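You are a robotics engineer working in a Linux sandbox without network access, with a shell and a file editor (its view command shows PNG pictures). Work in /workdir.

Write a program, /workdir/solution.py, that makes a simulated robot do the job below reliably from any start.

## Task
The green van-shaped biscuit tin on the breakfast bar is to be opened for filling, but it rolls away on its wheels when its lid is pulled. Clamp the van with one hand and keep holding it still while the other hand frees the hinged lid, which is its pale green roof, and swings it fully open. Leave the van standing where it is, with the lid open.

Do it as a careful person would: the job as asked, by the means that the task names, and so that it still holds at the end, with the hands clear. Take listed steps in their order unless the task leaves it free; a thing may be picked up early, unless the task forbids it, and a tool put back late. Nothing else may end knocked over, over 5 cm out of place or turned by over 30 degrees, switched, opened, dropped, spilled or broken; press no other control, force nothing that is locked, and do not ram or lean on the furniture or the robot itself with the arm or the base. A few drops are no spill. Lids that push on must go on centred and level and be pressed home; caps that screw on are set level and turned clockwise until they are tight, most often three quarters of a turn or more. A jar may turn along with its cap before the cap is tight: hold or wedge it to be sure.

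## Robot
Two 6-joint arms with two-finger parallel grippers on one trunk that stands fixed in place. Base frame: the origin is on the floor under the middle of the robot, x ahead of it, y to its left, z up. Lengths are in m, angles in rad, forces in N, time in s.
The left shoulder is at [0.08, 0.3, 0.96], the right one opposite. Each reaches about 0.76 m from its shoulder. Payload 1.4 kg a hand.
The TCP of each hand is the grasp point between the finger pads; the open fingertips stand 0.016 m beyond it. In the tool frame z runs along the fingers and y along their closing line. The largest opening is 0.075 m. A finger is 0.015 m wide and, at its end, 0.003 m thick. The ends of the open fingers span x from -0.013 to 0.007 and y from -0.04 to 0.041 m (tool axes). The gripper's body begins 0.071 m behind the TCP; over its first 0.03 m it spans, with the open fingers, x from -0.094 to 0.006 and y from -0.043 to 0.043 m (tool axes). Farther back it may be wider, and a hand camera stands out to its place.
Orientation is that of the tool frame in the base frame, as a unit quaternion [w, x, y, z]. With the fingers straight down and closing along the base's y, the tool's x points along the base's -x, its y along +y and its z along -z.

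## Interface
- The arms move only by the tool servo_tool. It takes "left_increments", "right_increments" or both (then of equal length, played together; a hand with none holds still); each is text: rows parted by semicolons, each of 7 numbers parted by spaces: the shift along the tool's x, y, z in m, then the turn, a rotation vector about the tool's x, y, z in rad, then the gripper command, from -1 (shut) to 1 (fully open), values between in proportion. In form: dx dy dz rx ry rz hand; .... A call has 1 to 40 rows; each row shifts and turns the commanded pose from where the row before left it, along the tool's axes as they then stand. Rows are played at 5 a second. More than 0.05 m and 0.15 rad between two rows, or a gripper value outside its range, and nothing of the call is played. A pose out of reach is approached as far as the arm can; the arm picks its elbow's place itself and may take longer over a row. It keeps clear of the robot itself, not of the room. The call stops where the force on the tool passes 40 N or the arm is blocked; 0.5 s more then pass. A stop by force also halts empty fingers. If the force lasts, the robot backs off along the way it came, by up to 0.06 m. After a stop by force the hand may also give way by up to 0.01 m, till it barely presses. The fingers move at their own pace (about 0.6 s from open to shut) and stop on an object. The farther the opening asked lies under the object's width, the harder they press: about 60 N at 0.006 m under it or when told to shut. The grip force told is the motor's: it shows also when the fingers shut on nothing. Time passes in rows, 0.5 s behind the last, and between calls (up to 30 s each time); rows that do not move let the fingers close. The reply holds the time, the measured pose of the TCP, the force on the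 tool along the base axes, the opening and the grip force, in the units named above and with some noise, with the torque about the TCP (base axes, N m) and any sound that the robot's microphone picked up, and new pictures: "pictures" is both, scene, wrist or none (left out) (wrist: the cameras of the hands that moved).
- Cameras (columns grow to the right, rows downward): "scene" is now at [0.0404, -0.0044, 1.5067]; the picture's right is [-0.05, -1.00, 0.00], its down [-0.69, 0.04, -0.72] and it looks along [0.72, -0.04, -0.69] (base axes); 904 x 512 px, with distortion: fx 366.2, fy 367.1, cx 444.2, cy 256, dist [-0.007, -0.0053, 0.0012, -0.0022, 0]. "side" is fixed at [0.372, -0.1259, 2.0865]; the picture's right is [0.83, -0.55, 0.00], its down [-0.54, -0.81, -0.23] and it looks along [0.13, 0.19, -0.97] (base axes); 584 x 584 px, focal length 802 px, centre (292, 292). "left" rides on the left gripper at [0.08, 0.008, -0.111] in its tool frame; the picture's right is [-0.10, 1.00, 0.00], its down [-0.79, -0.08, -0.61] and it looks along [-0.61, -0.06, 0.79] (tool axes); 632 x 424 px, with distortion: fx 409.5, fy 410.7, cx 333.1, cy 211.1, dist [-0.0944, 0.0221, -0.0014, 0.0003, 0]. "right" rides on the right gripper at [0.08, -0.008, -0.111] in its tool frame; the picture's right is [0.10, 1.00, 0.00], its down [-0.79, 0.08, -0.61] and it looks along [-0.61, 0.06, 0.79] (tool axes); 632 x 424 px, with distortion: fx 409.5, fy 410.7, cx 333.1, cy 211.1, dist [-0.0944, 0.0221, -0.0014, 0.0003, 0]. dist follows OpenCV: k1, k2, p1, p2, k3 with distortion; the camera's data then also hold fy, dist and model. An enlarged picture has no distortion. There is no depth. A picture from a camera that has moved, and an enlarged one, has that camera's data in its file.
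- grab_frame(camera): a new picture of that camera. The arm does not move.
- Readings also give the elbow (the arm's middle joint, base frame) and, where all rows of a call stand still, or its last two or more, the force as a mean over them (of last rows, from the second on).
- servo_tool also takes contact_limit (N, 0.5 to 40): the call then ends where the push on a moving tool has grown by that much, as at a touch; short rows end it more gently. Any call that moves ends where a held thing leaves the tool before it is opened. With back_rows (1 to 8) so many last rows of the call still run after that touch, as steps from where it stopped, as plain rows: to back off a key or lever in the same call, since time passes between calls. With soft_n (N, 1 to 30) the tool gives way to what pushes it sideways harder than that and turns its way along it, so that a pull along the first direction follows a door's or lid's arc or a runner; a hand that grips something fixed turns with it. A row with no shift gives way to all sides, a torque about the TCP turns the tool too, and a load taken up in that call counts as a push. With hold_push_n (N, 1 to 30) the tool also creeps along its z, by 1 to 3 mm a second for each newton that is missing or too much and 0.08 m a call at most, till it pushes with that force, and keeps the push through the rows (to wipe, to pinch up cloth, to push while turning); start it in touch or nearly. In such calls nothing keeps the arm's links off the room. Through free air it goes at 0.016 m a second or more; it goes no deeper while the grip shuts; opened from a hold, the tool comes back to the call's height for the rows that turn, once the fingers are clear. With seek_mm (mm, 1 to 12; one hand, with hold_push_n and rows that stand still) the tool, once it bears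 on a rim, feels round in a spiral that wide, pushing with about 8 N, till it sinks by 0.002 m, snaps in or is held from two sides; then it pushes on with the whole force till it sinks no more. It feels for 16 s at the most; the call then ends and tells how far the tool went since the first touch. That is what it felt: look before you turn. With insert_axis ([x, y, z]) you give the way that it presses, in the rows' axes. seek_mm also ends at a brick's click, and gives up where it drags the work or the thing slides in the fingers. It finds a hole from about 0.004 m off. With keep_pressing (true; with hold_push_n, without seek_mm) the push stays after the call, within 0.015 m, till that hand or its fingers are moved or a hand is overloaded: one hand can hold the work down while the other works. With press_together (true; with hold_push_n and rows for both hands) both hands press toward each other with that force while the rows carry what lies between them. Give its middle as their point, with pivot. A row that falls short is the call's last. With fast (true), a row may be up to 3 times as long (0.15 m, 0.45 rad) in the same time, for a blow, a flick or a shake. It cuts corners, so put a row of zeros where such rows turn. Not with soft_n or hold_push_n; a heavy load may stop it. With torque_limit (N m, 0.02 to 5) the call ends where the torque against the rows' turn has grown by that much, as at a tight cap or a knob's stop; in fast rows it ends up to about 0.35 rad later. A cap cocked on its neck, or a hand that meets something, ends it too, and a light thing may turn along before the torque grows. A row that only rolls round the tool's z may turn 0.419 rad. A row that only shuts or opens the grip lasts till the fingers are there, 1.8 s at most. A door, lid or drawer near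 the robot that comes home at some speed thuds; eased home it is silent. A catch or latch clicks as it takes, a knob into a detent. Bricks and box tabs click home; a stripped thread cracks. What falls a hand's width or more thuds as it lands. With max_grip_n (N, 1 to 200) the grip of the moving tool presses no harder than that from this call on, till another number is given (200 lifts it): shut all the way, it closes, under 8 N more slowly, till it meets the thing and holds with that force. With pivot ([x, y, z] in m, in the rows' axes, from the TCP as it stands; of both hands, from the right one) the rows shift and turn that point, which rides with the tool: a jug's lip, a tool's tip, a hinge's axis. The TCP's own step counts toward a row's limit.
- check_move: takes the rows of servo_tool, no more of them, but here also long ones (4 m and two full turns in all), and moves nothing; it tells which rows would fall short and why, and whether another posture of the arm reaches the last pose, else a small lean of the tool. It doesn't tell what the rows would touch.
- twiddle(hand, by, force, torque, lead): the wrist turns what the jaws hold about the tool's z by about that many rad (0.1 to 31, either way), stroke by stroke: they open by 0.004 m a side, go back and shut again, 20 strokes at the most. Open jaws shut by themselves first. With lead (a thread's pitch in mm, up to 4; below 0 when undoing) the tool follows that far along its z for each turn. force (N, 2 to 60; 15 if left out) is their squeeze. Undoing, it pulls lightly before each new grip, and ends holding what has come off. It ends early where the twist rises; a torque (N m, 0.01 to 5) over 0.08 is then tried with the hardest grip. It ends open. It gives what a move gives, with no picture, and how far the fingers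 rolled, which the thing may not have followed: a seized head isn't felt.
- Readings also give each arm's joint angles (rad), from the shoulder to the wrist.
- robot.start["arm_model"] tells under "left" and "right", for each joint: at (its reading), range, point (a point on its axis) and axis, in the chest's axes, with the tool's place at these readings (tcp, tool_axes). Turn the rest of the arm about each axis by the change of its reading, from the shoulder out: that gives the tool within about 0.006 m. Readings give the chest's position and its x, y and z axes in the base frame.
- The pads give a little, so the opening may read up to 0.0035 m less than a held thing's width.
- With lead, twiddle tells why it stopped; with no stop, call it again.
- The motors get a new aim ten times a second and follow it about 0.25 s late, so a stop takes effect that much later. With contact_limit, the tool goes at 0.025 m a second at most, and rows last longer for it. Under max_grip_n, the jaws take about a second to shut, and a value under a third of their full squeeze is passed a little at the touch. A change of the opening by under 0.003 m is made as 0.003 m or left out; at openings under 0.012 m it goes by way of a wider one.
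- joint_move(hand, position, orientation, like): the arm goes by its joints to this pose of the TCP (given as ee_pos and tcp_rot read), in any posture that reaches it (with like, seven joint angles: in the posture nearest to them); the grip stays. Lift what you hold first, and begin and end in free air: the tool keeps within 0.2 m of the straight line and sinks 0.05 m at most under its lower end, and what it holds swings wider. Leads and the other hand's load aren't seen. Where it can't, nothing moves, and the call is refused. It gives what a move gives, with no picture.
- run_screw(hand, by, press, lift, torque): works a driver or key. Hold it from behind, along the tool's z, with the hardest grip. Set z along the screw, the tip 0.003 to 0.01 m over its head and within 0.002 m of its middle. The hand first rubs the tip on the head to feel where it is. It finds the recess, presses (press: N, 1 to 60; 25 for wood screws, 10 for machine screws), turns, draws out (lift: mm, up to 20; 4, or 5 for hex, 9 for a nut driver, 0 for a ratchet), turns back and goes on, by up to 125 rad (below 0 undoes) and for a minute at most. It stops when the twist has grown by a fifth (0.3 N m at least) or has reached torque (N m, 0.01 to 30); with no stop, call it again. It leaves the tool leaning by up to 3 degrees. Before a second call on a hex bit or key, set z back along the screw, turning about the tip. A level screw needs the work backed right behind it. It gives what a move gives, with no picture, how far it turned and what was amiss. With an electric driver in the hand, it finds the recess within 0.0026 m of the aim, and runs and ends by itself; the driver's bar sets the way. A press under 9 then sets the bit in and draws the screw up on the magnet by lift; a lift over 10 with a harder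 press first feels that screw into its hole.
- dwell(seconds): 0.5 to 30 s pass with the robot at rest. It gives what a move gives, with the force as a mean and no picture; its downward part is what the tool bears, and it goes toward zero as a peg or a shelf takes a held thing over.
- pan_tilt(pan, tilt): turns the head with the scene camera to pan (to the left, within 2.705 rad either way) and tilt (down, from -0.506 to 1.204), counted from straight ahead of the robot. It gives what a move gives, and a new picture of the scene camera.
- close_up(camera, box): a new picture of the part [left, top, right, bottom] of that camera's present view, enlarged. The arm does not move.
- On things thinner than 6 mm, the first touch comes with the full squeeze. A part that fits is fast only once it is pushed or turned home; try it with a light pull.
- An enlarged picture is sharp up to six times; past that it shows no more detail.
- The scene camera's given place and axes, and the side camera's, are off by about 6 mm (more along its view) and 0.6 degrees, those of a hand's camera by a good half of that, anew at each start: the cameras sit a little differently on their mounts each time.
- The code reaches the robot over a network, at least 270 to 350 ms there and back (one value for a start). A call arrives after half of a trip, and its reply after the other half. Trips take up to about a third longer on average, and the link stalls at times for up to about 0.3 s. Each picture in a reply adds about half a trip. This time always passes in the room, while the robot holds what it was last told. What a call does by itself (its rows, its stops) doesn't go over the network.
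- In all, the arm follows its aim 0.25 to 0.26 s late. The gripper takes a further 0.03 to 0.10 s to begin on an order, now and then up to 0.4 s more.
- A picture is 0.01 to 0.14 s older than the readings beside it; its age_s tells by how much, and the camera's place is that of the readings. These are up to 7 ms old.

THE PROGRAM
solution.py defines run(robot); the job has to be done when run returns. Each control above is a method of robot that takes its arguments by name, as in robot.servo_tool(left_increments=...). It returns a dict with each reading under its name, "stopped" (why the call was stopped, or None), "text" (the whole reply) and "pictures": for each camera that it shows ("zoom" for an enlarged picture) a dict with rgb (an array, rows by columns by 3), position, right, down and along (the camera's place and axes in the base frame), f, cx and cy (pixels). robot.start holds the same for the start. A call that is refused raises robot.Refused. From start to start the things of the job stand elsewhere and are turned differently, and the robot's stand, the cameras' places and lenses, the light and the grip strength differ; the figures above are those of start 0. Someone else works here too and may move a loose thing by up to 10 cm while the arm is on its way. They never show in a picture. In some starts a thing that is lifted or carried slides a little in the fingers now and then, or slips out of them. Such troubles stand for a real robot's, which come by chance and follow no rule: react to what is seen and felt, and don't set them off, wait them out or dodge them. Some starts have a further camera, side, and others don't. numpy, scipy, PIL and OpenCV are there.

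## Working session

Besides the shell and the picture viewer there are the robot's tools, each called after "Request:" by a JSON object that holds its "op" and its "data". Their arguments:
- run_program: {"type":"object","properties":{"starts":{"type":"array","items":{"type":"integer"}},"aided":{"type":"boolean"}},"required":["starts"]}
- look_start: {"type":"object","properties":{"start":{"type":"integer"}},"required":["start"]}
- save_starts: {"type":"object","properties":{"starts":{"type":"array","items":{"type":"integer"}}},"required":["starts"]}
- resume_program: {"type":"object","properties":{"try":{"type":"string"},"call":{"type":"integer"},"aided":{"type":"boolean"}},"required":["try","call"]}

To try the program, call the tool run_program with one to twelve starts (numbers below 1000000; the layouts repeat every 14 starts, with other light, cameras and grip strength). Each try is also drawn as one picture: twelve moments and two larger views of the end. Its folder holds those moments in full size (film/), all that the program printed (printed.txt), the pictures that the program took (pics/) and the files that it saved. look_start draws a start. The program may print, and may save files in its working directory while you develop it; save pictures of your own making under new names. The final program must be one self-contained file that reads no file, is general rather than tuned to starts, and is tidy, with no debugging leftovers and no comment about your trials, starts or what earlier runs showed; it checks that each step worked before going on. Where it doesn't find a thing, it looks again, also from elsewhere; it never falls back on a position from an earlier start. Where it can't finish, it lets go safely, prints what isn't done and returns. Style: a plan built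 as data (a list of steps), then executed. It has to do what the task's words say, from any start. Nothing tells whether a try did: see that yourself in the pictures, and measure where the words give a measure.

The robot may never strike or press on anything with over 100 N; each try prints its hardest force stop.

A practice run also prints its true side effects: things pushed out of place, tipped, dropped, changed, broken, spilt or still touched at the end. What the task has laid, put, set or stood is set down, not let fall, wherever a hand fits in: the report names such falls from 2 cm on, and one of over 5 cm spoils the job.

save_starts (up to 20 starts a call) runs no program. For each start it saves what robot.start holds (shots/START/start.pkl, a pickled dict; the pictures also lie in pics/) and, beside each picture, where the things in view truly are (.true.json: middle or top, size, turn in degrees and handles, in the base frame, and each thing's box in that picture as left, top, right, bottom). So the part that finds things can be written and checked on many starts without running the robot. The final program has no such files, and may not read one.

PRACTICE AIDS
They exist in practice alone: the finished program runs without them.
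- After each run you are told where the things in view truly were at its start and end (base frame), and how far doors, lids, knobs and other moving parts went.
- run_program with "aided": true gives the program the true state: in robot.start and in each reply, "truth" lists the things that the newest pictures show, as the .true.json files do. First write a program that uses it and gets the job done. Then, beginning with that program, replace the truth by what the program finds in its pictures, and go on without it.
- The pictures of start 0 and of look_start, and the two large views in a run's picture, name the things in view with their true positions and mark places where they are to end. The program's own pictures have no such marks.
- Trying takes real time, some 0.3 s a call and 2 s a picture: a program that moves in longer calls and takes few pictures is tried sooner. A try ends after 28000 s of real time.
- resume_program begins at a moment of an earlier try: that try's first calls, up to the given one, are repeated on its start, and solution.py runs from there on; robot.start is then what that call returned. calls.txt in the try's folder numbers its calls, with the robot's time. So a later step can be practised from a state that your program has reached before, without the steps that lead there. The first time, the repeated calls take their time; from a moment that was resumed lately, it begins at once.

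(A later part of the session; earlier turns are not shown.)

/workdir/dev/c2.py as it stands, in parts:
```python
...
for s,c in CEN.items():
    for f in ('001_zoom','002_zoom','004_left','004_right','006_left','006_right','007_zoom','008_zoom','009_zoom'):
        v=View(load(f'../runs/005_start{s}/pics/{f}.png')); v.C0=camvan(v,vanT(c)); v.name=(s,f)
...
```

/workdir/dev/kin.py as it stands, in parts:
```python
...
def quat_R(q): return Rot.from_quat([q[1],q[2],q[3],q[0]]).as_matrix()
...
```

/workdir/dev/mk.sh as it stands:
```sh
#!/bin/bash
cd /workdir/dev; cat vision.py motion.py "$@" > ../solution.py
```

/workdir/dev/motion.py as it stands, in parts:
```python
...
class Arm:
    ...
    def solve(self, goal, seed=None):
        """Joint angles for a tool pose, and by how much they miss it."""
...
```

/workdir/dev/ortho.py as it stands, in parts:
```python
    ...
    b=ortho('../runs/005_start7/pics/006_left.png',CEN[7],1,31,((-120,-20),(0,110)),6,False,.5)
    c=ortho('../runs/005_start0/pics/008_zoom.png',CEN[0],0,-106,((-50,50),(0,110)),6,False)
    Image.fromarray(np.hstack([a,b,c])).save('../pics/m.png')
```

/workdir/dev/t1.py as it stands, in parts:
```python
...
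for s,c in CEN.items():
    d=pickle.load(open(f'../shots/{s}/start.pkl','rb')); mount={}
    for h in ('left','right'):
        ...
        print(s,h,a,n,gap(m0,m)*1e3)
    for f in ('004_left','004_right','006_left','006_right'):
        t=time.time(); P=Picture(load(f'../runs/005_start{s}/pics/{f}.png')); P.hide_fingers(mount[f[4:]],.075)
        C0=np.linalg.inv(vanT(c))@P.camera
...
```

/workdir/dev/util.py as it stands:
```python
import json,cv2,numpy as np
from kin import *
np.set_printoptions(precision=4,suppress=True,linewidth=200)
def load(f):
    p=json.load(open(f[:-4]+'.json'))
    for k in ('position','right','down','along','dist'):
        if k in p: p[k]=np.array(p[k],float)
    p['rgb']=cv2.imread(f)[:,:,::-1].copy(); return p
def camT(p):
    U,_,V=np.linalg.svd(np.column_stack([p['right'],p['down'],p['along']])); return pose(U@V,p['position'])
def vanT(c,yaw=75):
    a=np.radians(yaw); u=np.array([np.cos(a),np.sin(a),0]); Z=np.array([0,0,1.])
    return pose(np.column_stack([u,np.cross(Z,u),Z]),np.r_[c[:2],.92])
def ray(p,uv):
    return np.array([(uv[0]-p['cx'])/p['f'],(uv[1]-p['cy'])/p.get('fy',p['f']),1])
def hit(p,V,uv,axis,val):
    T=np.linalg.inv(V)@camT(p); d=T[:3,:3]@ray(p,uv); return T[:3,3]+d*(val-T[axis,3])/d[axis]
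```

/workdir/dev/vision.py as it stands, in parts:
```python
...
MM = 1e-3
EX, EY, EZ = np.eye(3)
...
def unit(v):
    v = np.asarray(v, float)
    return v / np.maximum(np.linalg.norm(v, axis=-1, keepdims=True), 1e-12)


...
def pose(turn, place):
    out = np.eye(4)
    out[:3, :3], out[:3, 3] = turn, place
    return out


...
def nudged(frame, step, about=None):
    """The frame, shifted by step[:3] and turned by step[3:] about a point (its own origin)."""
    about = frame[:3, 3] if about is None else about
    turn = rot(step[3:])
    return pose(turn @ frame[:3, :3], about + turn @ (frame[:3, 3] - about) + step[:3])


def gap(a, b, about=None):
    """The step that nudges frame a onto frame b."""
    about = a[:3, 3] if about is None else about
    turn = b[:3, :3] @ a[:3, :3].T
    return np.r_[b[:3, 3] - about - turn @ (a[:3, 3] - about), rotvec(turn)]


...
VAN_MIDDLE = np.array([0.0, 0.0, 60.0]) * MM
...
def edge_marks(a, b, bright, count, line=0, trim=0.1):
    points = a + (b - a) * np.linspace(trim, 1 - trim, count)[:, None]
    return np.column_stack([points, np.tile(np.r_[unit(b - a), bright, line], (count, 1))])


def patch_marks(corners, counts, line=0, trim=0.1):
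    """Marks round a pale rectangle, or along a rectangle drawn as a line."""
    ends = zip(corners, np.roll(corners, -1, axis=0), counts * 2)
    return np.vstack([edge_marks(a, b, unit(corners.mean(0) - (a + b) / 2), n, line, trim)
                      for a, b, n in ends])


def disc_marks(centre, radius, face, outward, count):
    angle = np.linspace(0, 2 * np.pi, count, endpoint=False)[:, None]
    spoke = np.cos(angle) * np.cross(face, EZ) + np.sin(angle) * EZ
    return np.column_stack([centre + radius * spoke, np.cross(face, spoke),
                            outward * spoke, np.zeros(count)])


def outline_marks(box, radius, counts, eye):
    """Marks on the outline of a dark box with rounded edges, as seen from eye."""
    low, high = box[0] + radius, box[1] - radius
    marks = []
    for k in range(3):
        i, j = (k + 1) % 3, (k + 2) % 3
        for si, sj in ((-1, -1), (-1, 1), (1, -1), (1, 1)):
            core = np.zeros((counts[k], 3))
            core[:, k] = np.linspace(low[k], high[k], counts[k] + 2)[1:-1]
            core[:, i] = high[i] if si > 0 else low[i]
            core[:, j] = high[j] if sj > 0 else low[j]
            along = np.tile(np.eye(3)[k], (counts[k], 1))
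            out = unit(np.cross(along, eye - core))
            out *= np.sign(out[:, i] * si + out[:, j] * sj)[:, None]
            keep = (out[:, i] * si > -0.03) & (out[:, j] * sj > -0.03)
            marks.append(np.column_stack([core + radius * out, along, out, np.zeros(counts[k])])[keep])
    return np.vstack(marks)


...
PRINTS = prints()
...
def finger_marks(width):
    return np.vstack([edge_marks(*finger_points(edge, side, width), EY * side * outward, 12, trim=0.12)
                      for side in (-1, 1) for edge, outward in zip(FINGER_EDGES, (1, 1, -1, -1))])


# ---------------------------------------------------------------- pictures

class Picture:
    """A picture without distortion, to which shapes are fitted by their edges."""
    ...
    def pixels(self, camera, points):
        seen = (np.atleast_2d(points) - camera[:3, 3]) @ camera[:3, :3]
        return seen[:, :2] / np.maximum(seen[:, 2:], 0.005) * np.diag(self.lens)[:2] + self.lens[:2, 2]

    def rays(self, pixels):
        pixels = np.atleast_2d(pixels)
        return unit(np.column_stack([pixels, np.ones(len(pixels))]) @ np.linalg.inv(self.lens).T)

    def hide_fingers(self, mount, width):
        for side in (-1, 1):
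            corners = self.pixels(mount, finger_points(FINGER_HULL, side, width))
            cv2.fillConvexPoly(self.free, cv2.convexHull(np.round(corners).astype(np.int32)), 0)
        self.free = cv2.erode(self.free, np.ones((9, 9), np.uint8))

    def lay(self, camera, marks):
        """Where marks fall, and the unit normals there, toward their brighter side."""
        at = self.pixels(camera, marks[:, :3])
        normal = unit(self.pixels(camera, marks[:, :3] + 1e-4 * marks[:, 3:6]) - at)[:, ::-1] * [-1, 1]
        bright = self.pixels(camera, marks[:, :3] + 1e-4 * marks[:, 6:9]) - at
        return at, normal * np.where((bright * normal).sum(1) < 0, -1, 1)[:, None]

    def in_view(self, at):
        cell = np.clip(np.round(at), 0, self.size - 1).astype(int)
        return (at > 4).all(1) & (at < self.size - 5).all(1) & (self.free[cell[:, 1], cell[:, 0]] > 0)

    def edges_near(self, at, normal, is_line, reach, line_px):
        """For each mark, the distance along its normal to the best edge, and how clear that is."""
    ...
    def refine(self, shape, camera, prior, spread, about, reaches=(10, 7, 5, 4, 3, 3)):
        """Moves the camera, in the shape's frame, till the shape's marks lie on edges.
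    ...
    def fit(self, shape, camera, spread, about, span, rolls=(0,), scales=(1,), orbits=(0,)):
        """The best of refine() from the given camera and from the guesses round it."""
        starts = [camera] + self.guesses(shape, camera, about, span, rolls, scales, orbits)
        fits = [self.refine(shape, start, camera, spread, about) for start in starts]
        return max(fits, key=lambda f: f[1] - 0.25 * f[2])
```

View /workdir/pics/m.png

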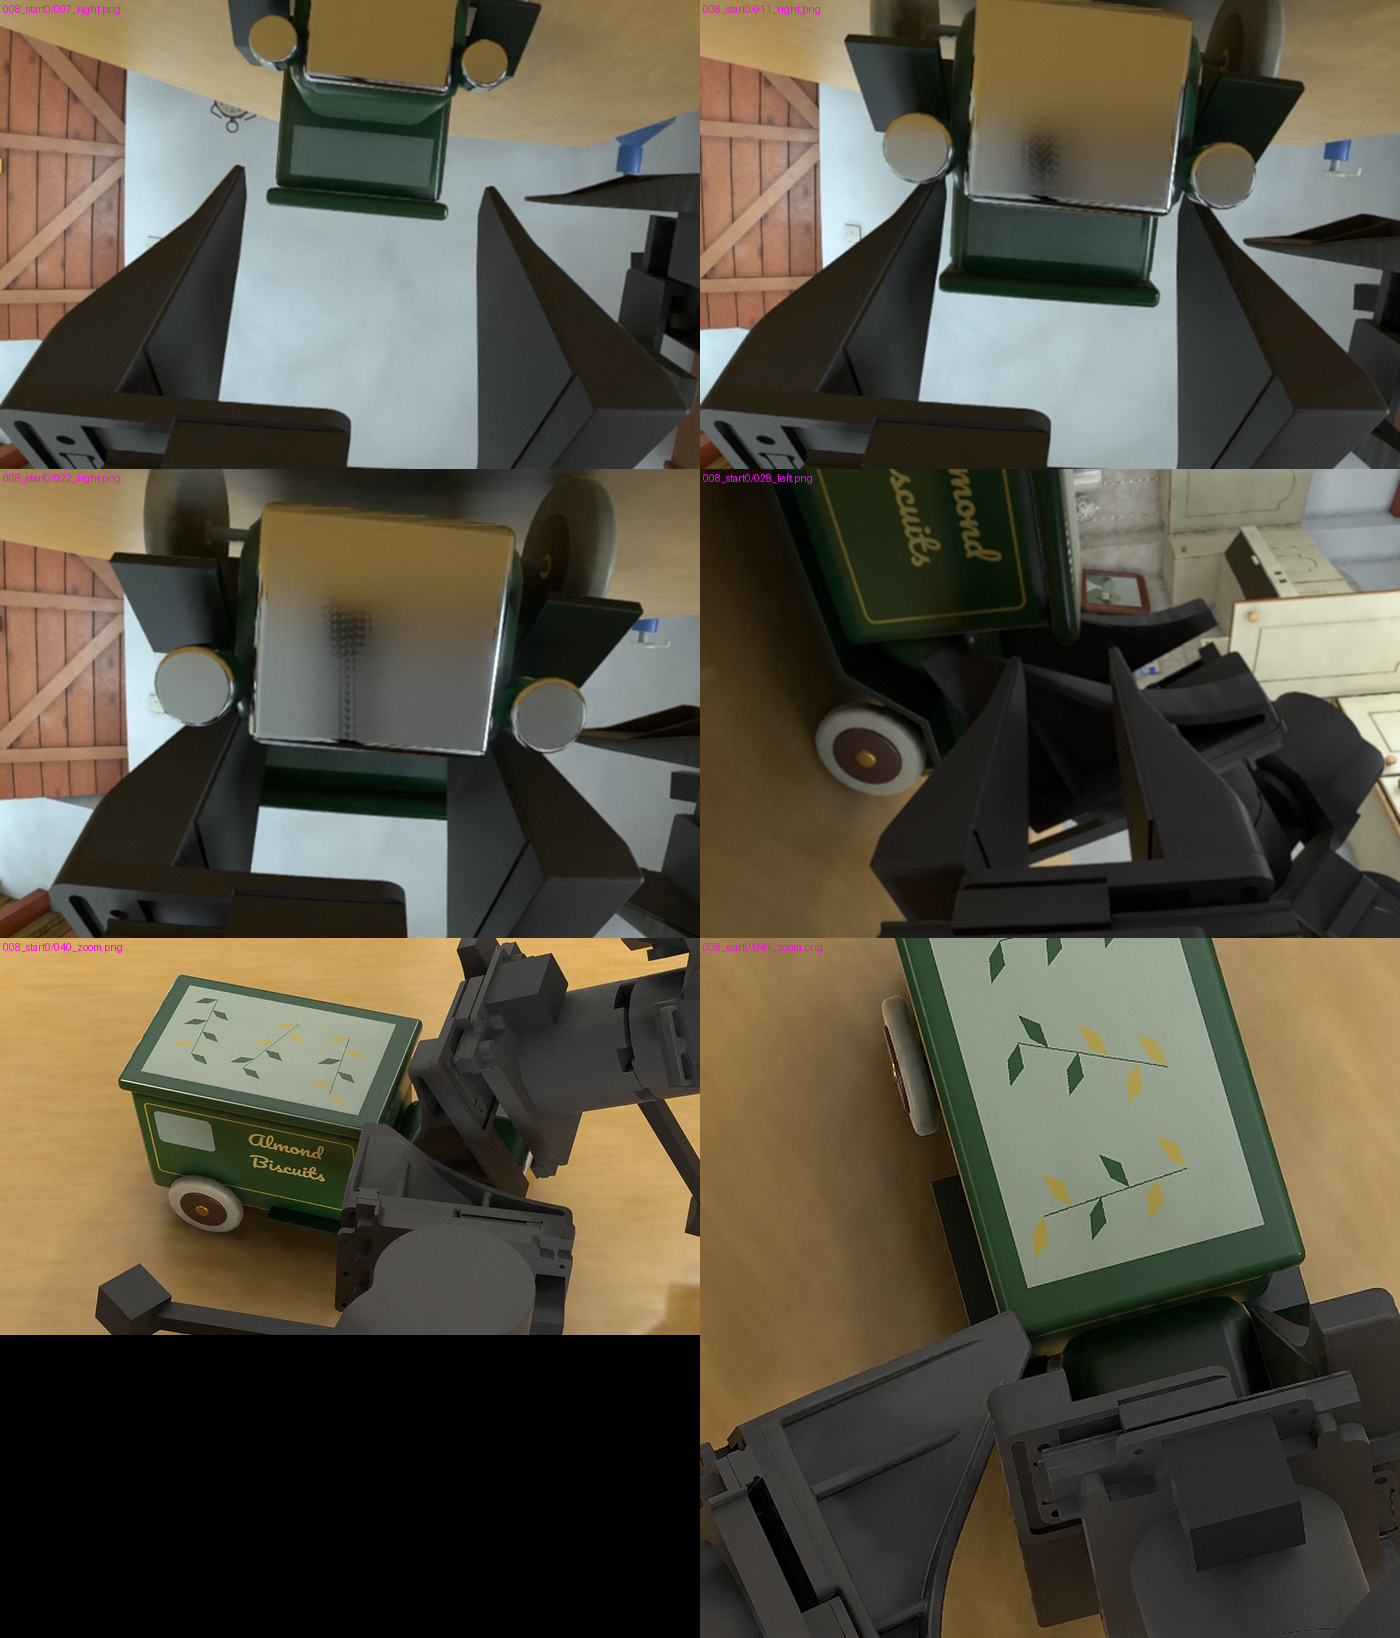

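```bash
cd /workdir/dev && cat > c3.py <<'E'
import vision
from vision import *
from util import load,vanT,quat_R
import pickle,sys
from PIL import Image
np.set_printoptions(precision=1,suppress=True,linewidth=200)
CEN={0:(.571,.016),3:(.504,.002),7:(.631,.002),8:(.571,-.032),12:(.621,-.073)}
M=dict(sx=-30.,sy=32.6,sz0=67.7,sz1=90.5,gx=-104.,gy=22.,gz0=23.,gz1=66.,hx=-106.5,hy=31.5,hz=56.,hr=7.,fx0=-104.,fz0=29.,fx1=-84.,fz1=48.,fy=47.)
BASE=[p for p in vision.PRINTS if abs(p[1][1])>.5]
def front(M):
    def fr(x,y,lo,hi): return np.array([[x,y,lo],[x,-y,lo],[x,-y,hi],[x,y,hi]])*MM
    out=[patch_marks(fr(M['sx'],M['sy'],M['sz0'],M['sz1']),(14,8)),patch_marks(fr(M['gx'],M['gy'],M['gz0'],M['gz1']),(8,8))]
    for s in (1,-1):
        out.append(disc_marks(np.array([M['hx'],M['hy']*s,M['hz']])*MM,M['hr']*MM,-EX,-1,12))
        a=np.array([M['fx0'],M['fy']*s,M['fz0']])*MM; b=np.array([M['fx1'],M['fy']*s,M['fz1']])*MM
        out.append(edge_marks(a,b,s*EY,8)); out.append(edge_marks(a,a-EY*s*.014,-EZ,5))
    return np.vstack(out)
def shape(M):
    vision.PRINTS[:]=BASE+[(front(M),-EX)]
    return van_marks
files=[(s,f'../runs/005_start{s}/pics/{f}.png') for s in CEN for f in ('004_right','006_right','007_zoom','008_zoom')]+[(0,f'../runs/008_start0/pics/{k}_right.png') for k in('004','007','011','016')]
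views=[]
for s,f in files:
    d=pickle.load(open(f'../shots/{s}/start.pkl','rb')); P=Picture(d['pictures']['right']); m0=np.linalg.inv(pose(quat_R(d['right_tcp_rot']),d['right_ee_pos']))@P.camera
    m,a,n=P.refine(lambda e:finger_marks(.075),m0,m0,(.0035,.005),m0[:3,3],(45,30,15,8,5,3,3))
    P=Picture(load(f)); P.C0=np.linalg.inv(vanT(CEN[s]))@P.camera
    if P.C0[0,3]>-.12: print('skip',f); continue
    P.hide_fingers(m,.075)
    P.C,a,n=P.fit(shape(M),P.C0,(.02,.07),VAN_MIDDLE,120,(-.1,-.05,0,.05,.1),(.85,.9,.95,1,1.05,1.1),(-.06,0,.06)); P.name=f; print(f,round(a),n,P.C[:3,3]*1e3); views.append(P)
keys=list(M); M0=dict(M); sig=dict(sx=.3,gx=.3,hx=.3,hy=.5,fx0=1,fx1=.01,fy=.5)
for R in (8,6,4,4,3,3):
    n=len(keys); N=n+6*len(views); Js=[];offs=[];ws=[]
    for i,P in enumerate(views):
        F=front(M); A=shape(M)(P.C[:3,3]); A=A[P.in_view(P.pixels(P.C,A[:,:3]))]
        d=np.linalg.norm(A[:,None,:3]-F[None,:,:3],axis=2); idx=d.argmin(1); isf=d.min(1)<1e-9
        at,nn=P.lay(P.C,A); sc=MM*P.lens[0,0]/np.linalg.norm(P.C[:3,3]-A[:,:3].mean(0))
        off,wt=P.edges_near(at,nn,A[:,9]>0,int(R*max(1,sc/4)),sc)
        J=np.zeros((len(A),N))
        for j,e in enumerate(np.eye(6)): J[:,n+6*i+j]=((P.pixels(nudged(P.C,1e-5*e,VAN_MIDDLE),A[:,:3])-at)*nn).sum(1)/1e-5
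        for j,k in enumerate(keys):
            M2=dict(M);M2[k]+=.01; J[isf,j]=((P.pixels(P.C,front(M2)[idx[isf],:3])-at[isf])*nn[isf]).sum(1)/.01
        Js.append(J);offs.append(off);ws.append(wt); P.score=(round((wt*(abs(off)<1.5)).sum()),len(A))
    J=np.vstack(Js);off=np.concatenate(offs);wt=np.concatenate(ws)
    S=np.r_[[sig.get(k,3) for k in keys],np.tile([.05]*3+[.1]*3,len(views))]**-2.*25; b=np.r_[[M0[k]-M[k] for k in keys],np.zeros(N-n)]; x=np.zeros(N)
    for it in range(6):
        w=wt/(1+((off-J@x)/max(.7,R/4))**2)**(1 if it<3 else 2); x=np.linalg.solve(J.T@(J*w[:,None])+np.diag(S),J.T@(w*off)+S*b)
    for j,k in enumerate(keys): M[k]+=x[j]
    for i,P in enumerate(views): P.C=nudged(P.C,x[n+6*i:n+6*i+6],VAN_MIDDLE)
    print({k:round(float(v),1) for k,v in M.items()},sum(P.score[0] for P in views))
ims=[]
for P in views:
    g=gap(P.C0,P.C); print(P.name,P.score,g[:3]*1e3,np.degrees(g[3:]))
    if '008_start0' in P.name:
        im=P.rgb.copy()
        for q in P.pixels(P.C,shape(M)(P.C[:3,3])[:,:3]): cv2.circle(im,tuple(np.round(q*16).astype(int)),24,(255,0,255),-1,cv2.LINE_AA,4)
        ims.append(im)
Image.fromarray(np.vstack([np.hstack(ims[:2]),np.hstack(ims[2:])])).save('../pics/m.png')
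E
time python3 c3.py
```

```text
../runs/005_start0/pics/004_right.png 175 222 [-319.   -19.5  179.3]
../runs/005_start0/pics/006_right.png 187 226 [-271.9  -10.6  104.9]
skip ../runs/005_start0/pics/007_zoom.png
../runs/005_start0/pics/008_zoom.png 164 226 [-272.   -10.6  105.2]
../runs/005_start3/pics/004_right.png 173 203 [-333.    -9.2  180.6]
../runs/005_start3/pics/006_right.png 176 208 [-287.4  -14.6  105. ]
skip ../runs/005_start3/pics/007_zoom.png
../runs/005_start3/pics/008_zoom.png 162 211 [-287.2  -14.9  105.4]
../runs/005_start7/pics/004_right.png 149 208 [-337.4    5.8  158.6]
../runs/005_start7/pics/006_right.png 197 231 [-281.3  -24.2  104.7]
skip ../runs/005_start7/pics/007_zoom.png
../runs/005_start7/pics/008_zoom.png 176 231 [-281.5  -23.7  105. ]
../runs/005_start8/pics/004_right.png 204 230 [-324.1  -37.6  187.6]
../runs/005_start8/pics/006_right.png 176 211 [-287.9   -1.2  104.4]
skip ../runs/005_start8/pics/007_zoom.png
../runs/005_start8/pics/008_zoom.png 158 211 [-287.5   -0.9  105. ]
../runs/005_start12/pics/004_right.png 147 208 [-323.6   -2.1  167.6]
../runs/005_start12/pics/006_right.png 164 226 [-288.9   -1.1  104.3]
skip ../runs/005_start12/pics/007_zoom.png
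../runs/005_start12/pics/008_zoom.png 154 226 [-287.2   -0.2  104.7]
../runs/008_start0/pics/004_right.png 168 212 [-305.3   -6.5  104.7]
../runs/008_start0/pics/007_right.png 160 192 [-240.6   -5.9  105.2]
../runs/008_start0/pics/011_right.png 77 159 [-209.5  -14.9   65.7]
../runs/008_start0/pics/016_right.png 57 117 [-188.   -15.2   38.3]
{'sx': -29.9, 'sy': 32.3, 'sz0': 68.1, 'sz1': 90.7, 'gx': -104.0, 'gy': 21.8, 'gz0': 23.9, 'gz1': 66.4, 'hx': -106.5, 'hy': 31.2, 'hz': 56.7, 'hr': 7.1, 'fx0': -104.1, 'fz0': 30.4, 'fx1': -84.0, 'fz1': 49.2, 'fy': 47.6} 2989
{'sx': -29.9, 'sy': 32.2, 'sz0': 68.2, 'sz1': 90.7, 'gx': -104.0, 'gy': 21.7, 'gz0': 24.2, 'gz1': 66.6, 'hx': -106.5, 'hy': 31.1, 'hz': 56.8, 'hr': 7.1, 'fx0': -104.2, 'fz0': 30.7, 'fx1': -84.0, 'fz1': 50.3, 'fy': 47.7} 3177
{'sx': -30.0, 'sy': 32.2, 'sz0': 68.1, 'sz1': 90.7, 'gx': -104.0, 'gy': 21.7, 'gz0': 24.0, 'gz1': 66.6, 'hx': -106.5, 'hy': 31.2, 'hz': 56.7, 'hr': 7.0, 'fx0': -104.2, 'fz0': 30.7, 'fx1': -84.0, 'fz1': 49.6, 'fy': 47.5} 3172
{'sx': -30.0, 'sy': 32.2, 'sz0': 68.1, 'sz1': 90.6, 'gx': -104.0, 'gy': 21.7, 'gz0': 23.8, 'gz1': 66.4, 'hx': -106.5, 'hy': 31.3, 'hz': 56.6, 'hr': 7.1, 'fx0': -104.1, 'fz0': 30.7, 'fx1': -84.0, 'fz1': 49.4, 'fy': 47.4} 3117
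{'sx': -30.0, 'sy': 32.3, 'sz0': 68.0, 'sz1': 90.6, 'gx': -104.0, 'gy': 21.8, 'gz0': 23.5, 'gz1': 66.3, 'hx': -106.5, 'hy': 31.4, 'hz': 56.4, 'hr': 7.1, 'fx0': -104.1, 'fz0': 30.6, 'fx1': -84.0, 'fz1': 48.7, 'fy': 47.2} 3116
{'sx': -30.0, 'sy': 32.3, 'sz0': 68.0, 'sz1': 90.6, 'gx': -104.0, 'gy': 21.8, 'gz0': 23.4, 'gz1': 66.3, 'hx': -106.5, 'hy': 31.4, 'hz': 56.3, 'hr': 7.1, 'fx0': -104.0, 'fz0': 30.5, 'fx1': -84.0, 'fz1': 48.6, 'fy': 47.2} 3067
../runs/005_start0/pics/004_right.png (191, 223) [ 7.8 -0.1  2.8] [1.1 3.4 0. ]
../runs/005_start0/pics/006_right.png (183, 226) [ 6.   1.7 15.2] [ 0.2  6.5 -0.5]
../runs/005_start0/pics/008_zoom.png (162, 226) [ 5.7  2.  15.8] [ 0.1  6.6 -0.7]
../runs/005_start3/pics/004_right.png (176, 201) [-7.3 -5.7  4.6] [-2.4 -1.3  1.1]
../runs/005_start3/pics/006_right.png (179, 208) [-8.6 -5.2 14.3] [-2.9  1.2  0.8]
../runs/005_start3/pics/008_zoom.png (175, 212) [-7.9 -5.9 14.5] [-2.9  1.3  0.9]
../runs/005_start7/pics/004_right.png (152, 208) [ -1.5 -14.2   6.6] [-4.6  4.1  4. ]
../runs/005_start7/pics/006_right.png (197, 232) [ -2.  -14.8   8.7] [-5.2  5.2  2.9]
../runs/005_start7/pics/008_zoom.png (182, 232) [ -2.  -14.9   8.8] [-5.3  5.3  2.9]
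../runs/005_start8/pics/004_right.png (201, 229) [-2.8  3.7  6.2] [-0.4 -0.7 -0.2]
../runs/005_start8/pics/006_right.png (177, 211) [-5.3  6.6 21.7] [-1.3  2.3 -0.3]
../runs/005_start8/pics/008_zoom.png (160, 212) [-5.4  6.8 22.4] [-1.2  2.5 -0.4]
../runs/005_start12/pics/004_right.png (145, 196) [2.9 1.4 4.4] [ 2.1  3.4 -0.6]
../runs/005_start12/pics/006_right.png (162, 226) [-7.9  5.1 14.4] [ 2.   7.6 -0.9]
../runs/005_start12/pics/008_zoom.png (153, 226) [-3.4  6.4 13.8] [ 1.7  7.5 -1.1]
../runs/008_start0/pics/004_right.png (173, 212) [ 5.9  4.2 -7.6] [ 0.   1.1 -0.9]
../runs/008_start0/pics/007_right.png (164, 192) [ 8.   2.7 14.5] [-0.1  6.7 -1. ]
../runs/008_start0/pics/011_right.png (79, 159) [-5.2 -7.9 12.9] [-0.7  7.8  2.6]
../runs/008_start0/pics/016_right.png (56, 115) [ 3.2 -5.5  2.5] [-1.1  4.2  0.9]
real	0m20.531s
user	0m21.190s
sys	0m0.172s
```

View /workdir/pics/m.png

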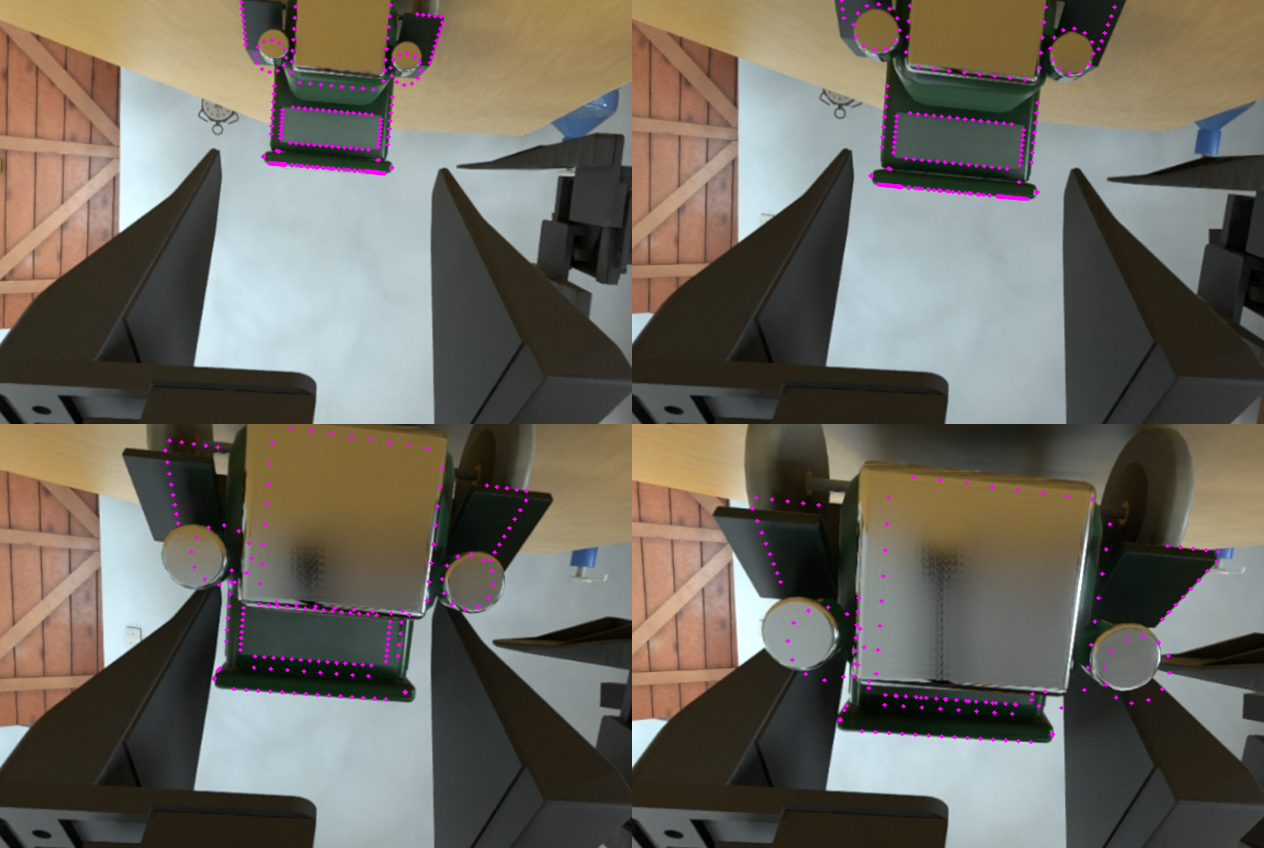

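```bash
cd /workdir/dev && python3 - <<'E'
s=open('vision.py').read()
s=s.replace("""            keep = (out[:, i] * si > -0.03) & (out[:, j] * sj > -0.03)
""","""            keep = (out[:, i] * si > 0) & (out[:, j] * sj > 0) & (np.abs(unit(eye - core)[:, k]) < 0.9)
""")
open('vision.py','w').write(s)
s=open('c3.py').read()
s=s.replace("sig=dict(sx=.3,gx=.3,hx=.3,hy=.5,fx0=1,fx1=.01,fy=.5)","sig=dict(sx=.3,gx=3,hx=3,hy=1,fx0=3,fx1=.01,fy=1)")
s=s.replace("(.85,.9,.95,1,1.05,1.1),(-.06,0,.06))","(.85,.88,.91,.94,.97,1,1.03,1.06,1.1),(-.08,-.04,0,.04,.08))").replace("for R in (8,6,4,4,3,3):","for R in (10,8,8,6,6,4,4,3,3):")
open('c3.py','w').write(s)
E
time python3 c3.py | tail -24
```

```text
{'sx': -30.0, 'sy': 32.2, 'sz0': 68.1, 'sz1': 90.6, 'gx': -104.8, 'gy': 21.4, 'gz0': 24.0, 'gz1': 66.3, 'hx': -107.9, 'hy': 30.7, 'hz': 56.4, 'hr': 7.0, 'fx0': -103.9, 'fz0': 28.0, 'fx1': -84.0, 'fz1': 48.0, 'fy': 47.1} 2292
{'sx': -30.0, 'sy': 32.2, 'sz0': 68.1, 'sz1': 90.6, 'gx': -104.6, 'gy': 21.4, 'gz0': 23.8, 'gz1': 66.3, 'hx': -107.3, 'hy': 30.9, 'hz': 56.2, 'hr': 7.0, 'fx0': -104.0, 'fz0': 28.0, 'fx1': -84.0, 'fz1': 48.0, 'fy': 47.0} 2300
{'sx': -30.0, 'sy': 32.2, 'sz0': 68.1, 'sz1': 90.6, 'gx': -104.6, 'gy': 21.4, 'gz0': 23.8, 'gz1': 66.3, 'hx': -107.3, 'hy': 30.9, 'hz': 56.2, 'hr': 7.0, 'fx0': -104.0, 'fz0': 28.0, 'fx1': -84.0, 'fz1': 48.0, 'fy': 46.9} 2269
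{'sx': -30.0, 'sy': 32.2, 'sz0': 68.1, 'sz1': 90.7, 'gx': -104.4, 'gy': 21.5, 'gz0': 23.7, 'gz1': 66.3, 'hx': -106.9, 'hy': 31.0, 'hz': 56.1, 'hr': 7.1, 'fx0': -104.1, 'fz0': 28.1, 'fx1': -84.0, 'fz1': 48.0, 'fy': 46.9} 2271
{'sx': -30.0, 'sy': 32.2, 'sz0': 68.1, 'sz1': 90.7, 'gx': -104.3, 'gy': 21.5, 'gz0': 23.6, 'gz1': 66.3, 'hx': -106.9, 'hy': 31.0, 'hz': 56.1, 'hr': 7.1, 'fx0': -104.2, 'fz0': 28.1, 'fx1': -84.0, 'fz1': 47.9, 'fy': 46.9} 2269
../runs/005_start0/pics/004_right.png (156, 174) [9.3 2.  3.8] [ 0.6  3.6 -0.2]
../runs/005_start0/pics/006_right.png (129, 160) [7.5 1.8 9.5] [ 0.3  5.1 -0.6]
../runs/005_start0/pics/008_zoom.png (118, 166) [  5.9   3.7 -16. ] [ 0.2 -0.9 -1. ]
../runs/005_start3/pics/004_right.png (141, 155) [-4.3 -7.2  7. ] [-1.9 -0.8  1.2]
../runs/005_start3/pics/006_right.png (112, 141) [-7.6 -5.2 13.7] [-2.7  1.1  0.8]
../runs/005_start3/pics/008_zoom.png (119, 162) [ -9.2  -3.9 -14.2] [-2.9 -5.1  0.3]
../runs/005_start7/pics/004_right.png (122, 160) [  0.7 -14.1   9.8] [-4.5  4.9  3.9]
../runs/005_start7/pics/006_right.png (125, 156) [ -1.1 -14.8   7.8] [-5.   5.1  2.9]
../runs/005_start7/pics/008_zoom.png (122, 160) [ -1.4 -14.7   8.2] [-5.1  5.2  2.8]
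../runs/005_start8/pics/004_right.png (136, 150) [1.3 3.3 7.2] [-0.  -0.3 -0.2]
../runs/005_start8/pics/006_right.png (134, 166) [-6.3  6.7 -9.1] [-1.1 -4.6 -0.4]
../runs/005_start8/pics/008_zoom.png (129, 168) [-5.7  6.9 -9.4] [-1.1 -4.6 -0.5]
../runs/005_start12/pics/004_right.png (126, 162) [5.6 1.1 7.3] [ 2.3  4.4 -0.6]
../runs/005_start12/pics/006_right.png (135, 168) [-4.5  5.2  4.9] [ 2.5  5.5 -0.8]
../runs/005_start12/pics/008_zoom.png (117, 168) [-4.6  5.3  5.5] [ 2.3  5.6 -0.8]
../runs/008_start0/pics/004_right.png (108, 165) [  2.6   2.2 -35.9] [ 0.1 -4.8 -0.5]
../runs/008_start0/pics/007_right.png (114, 127) [7.6 2.3 8.5] [ 0.1  5.  -0.9]
../runs/008_start0/pics/011_right.png (75, 141) [5.8 2.4 6.3] [ 0.2  5.  -1. ]
../runs/008_start0/pics/016_right.png (51, 92) [11.1 -0.1 -1.3] [0.1 2.  0. ]
real	1m13.814s
user	1m14.770s
sys	0m0.172s
```

View /workdir/pics/m.png

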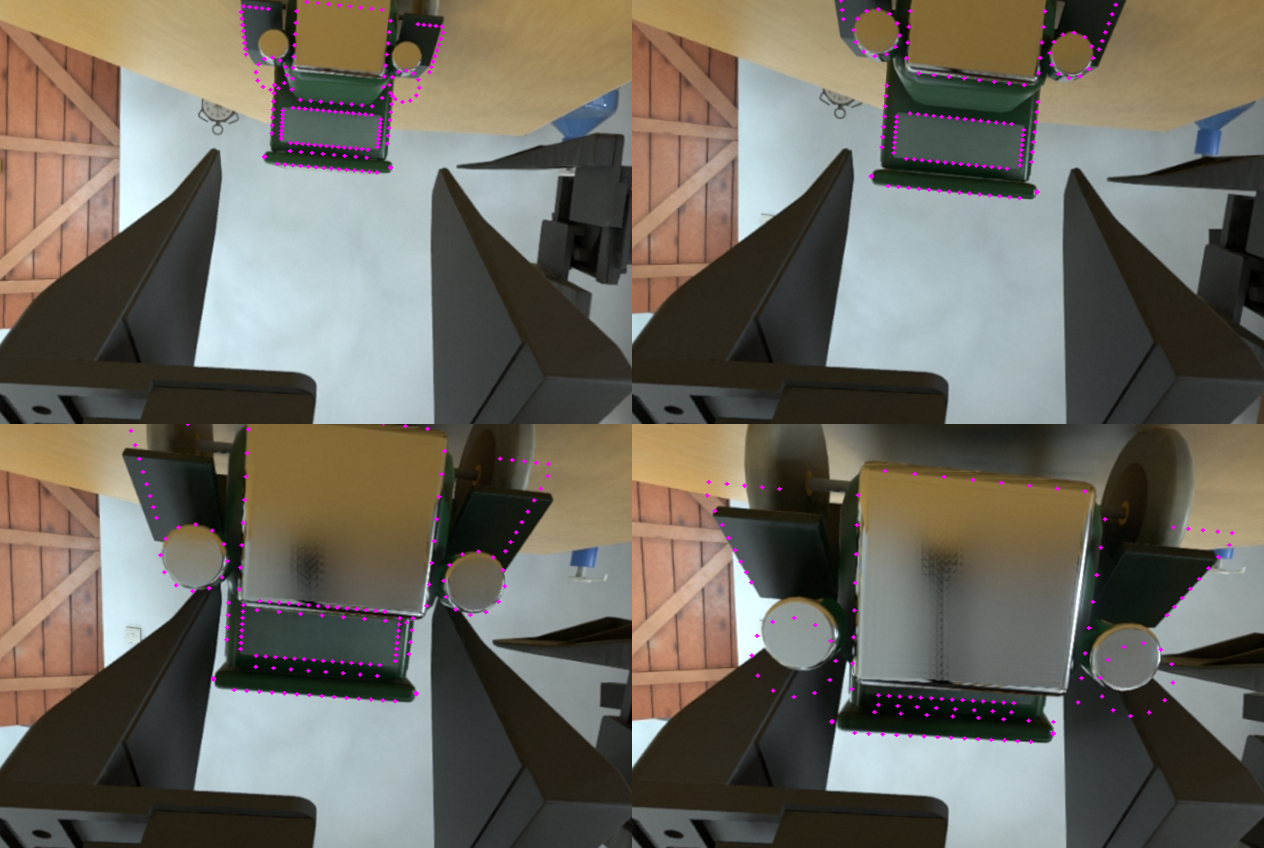

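```bash
cd /workdir/dev && cat > /tmp/m.py <<'E'
import sys; sys.path.insert(0,'/workdir/dev')
from vision import *
from util import load,vanT
np.set_printoptions(precision=1,suppress=True)
P=Picture(load('../runs/008_start0/pics/011_right.png')); C0=np.linalg.inv(vanT((.571,.016)))@P.camera
C=nudged(C0,np.r_[np.array([5.8,2.4,6.3])*MM,np.radians([.2,5,-1])])
for uv in [(123,26),(124,34),(551,70),(551,77),(157,117),(503,140)]:
    d=C[:3,:3]@P.rays(uv)[0]; y=.047*np.sign(d[1]); print(uv,(C[:3,3]+d*(y-C[1,3])/d[1])*1e3)
E
python3 /tmp/m.py
sed -i "s/fx0=-104.,fz0=29.,fx1=-84.,fz1=48./fx0=-102.5,fz0=34.,fx1=-84.,fz1=49./; s/hx=-106.5,hy=31.5/hx=-107.,hy=31./; s/gy=22.,gz0=23.,gz1=66./gy=21.5,gz0=23.7,gz1=66.3/; s/(10,8,8,6,6,4,4,3,3)/(10,8,6,4,4,3,3)/; s/(.85,.88,.91,.94,.97,1,1.03,1.06,1.1),(-.08,-.04,0,.04,.08)/(.88,.92,.96,1,1.04,1.08),(-.08,-.04,0,.04,.08)/" c3.py; time python3 c3.py | tail -21
```

```text
(123, 26) [-105.2  -47.    35. ]
(124, 34) [-104.6  -47.    36.5]
(551, 70) [-104.9   47.    34.6]
(551, 77) [-105.3   47.    36.2]
(157, 117) [-84.3 -47.   51.7]
(503, 140) [-85.9  47.   49.4]
{'sx': -30.0, 'sy': 32.0, 'sz0': 68.3, 'sz1': 90.7, 'gx': -104.0, 'gy': 21.5, 'gz0': 23.9, 'gz1': 66.3, 'hx': -106.9, 'hy': 30.8, 'hz': 56.3, 'hr': 7.0, 'fx0': -103.6, 'fz0': 34.8, 'fx1': -84.0, 'fz1': 50.9, 'fy': 47.8} 2604
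{'sx': -30.0, 'sy': 32.0, 'sz0': 68.3, 'sz1': 90.7, 'gx': -104.0, 'gy': 21.5, 'gz0': 23.9, 'gz1': 66.2, 'hx': -106.9, 'hy': 30.8, 'hz': 56.3, 'hr': 7.0, 'fx0': -103.6, 'fz0': 34.8, 'fx1': -84.0, 'fz1': 50.9, 'fy': 47.8} 2591
../runs/005_start0/pics/004_right.png (171, 182) [9.1 1.7 4.7] [ 0.7  3.7 -0.2]
../runs/005_start0/pics/006_right.png (150, 160) [8.5 2.  9.1] [ 0.3  5.  -0.6]
../runs/005_start0/pics/008_zoom.png (144, 160) [8.7 2.3 9.1] [ 0.3  5.1 -0.7]
../runs/005_start3/pics/004_right.png (150, 160) [-4.  -7.3  7.4] [-1.9 -0.7  1.2]
../runs/005_start3/pics/006_right.png (129, 142) [-6.5 -5.1 13.5] [-2.8  1.   0.7]
../runs/005_start3/pics/008_zoom.png (131, 147) [-5.9 -5.4 13.5] [-2.9  1.1  0.8]
../runs/005_start7/pics/004_right.png (138, 160) [  0.6 -14.   10.7] [-4.5  5.   3.9]
../runs/005_start7/pics/006_right.png (149, 160) [ -0.6 -14.5   8.2] [-5.2  5.2  2.9]
../runs/005_start7/pics/008_zoom.png (145, 160) [ -0.3 -14.6   7.8] [-5.1  5.1  2.8]
../runs/005_start8/pics/004_right.png (142, 151) [1.7 2.9 7.1] [ 0.1 -0.3 -0.1]
../runs/005_start8/pics/006_right.png (141, 151) [-3.6  6.5 17.5] [-1.1  1.3 -0.3]
../runs/005_start8/pics/008_zoom.png (137, 151) [-3.3  6.5 17.2] [-1.1  1.3 -0.3]
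../runs/005_start12/pics/004_right.png (153, 168) [5.6 1.6 8.3] [ 2.1  4.5 -0.6]
../runs/005_start12/pics/006_right.png (157, 168) [-3.3  5.3  4.3] [ 2.5  5.4 -0.8]
../runs/005_start12/pics/008_zoom.png (137, 168) [-2.7  5.1  3.8] [ 2.5  5.2 -0.8]
../runs/008_start0/pics/004_right.png (124, 143) [ 9.4  2.  10.2] [ 0.5  4.9 -0.5]
../runs/008_start0/pics/007_right.png (123, 130) [8.5 2.4 7.9] [ 0.1  4.9 -0.9]
../runs/008_start0/pics/011_right.png (94, 144) [7.4 2.5 5.9] [ 0.1  4.7 -1.1]
../runs/008_start0/pics/016_right.png (76, 100) [5.6 2.9 3. ] [ 0.1  4.1 -1.4]
real	0m49.823s
user	0m49.873s
sys	0m0.149s
```

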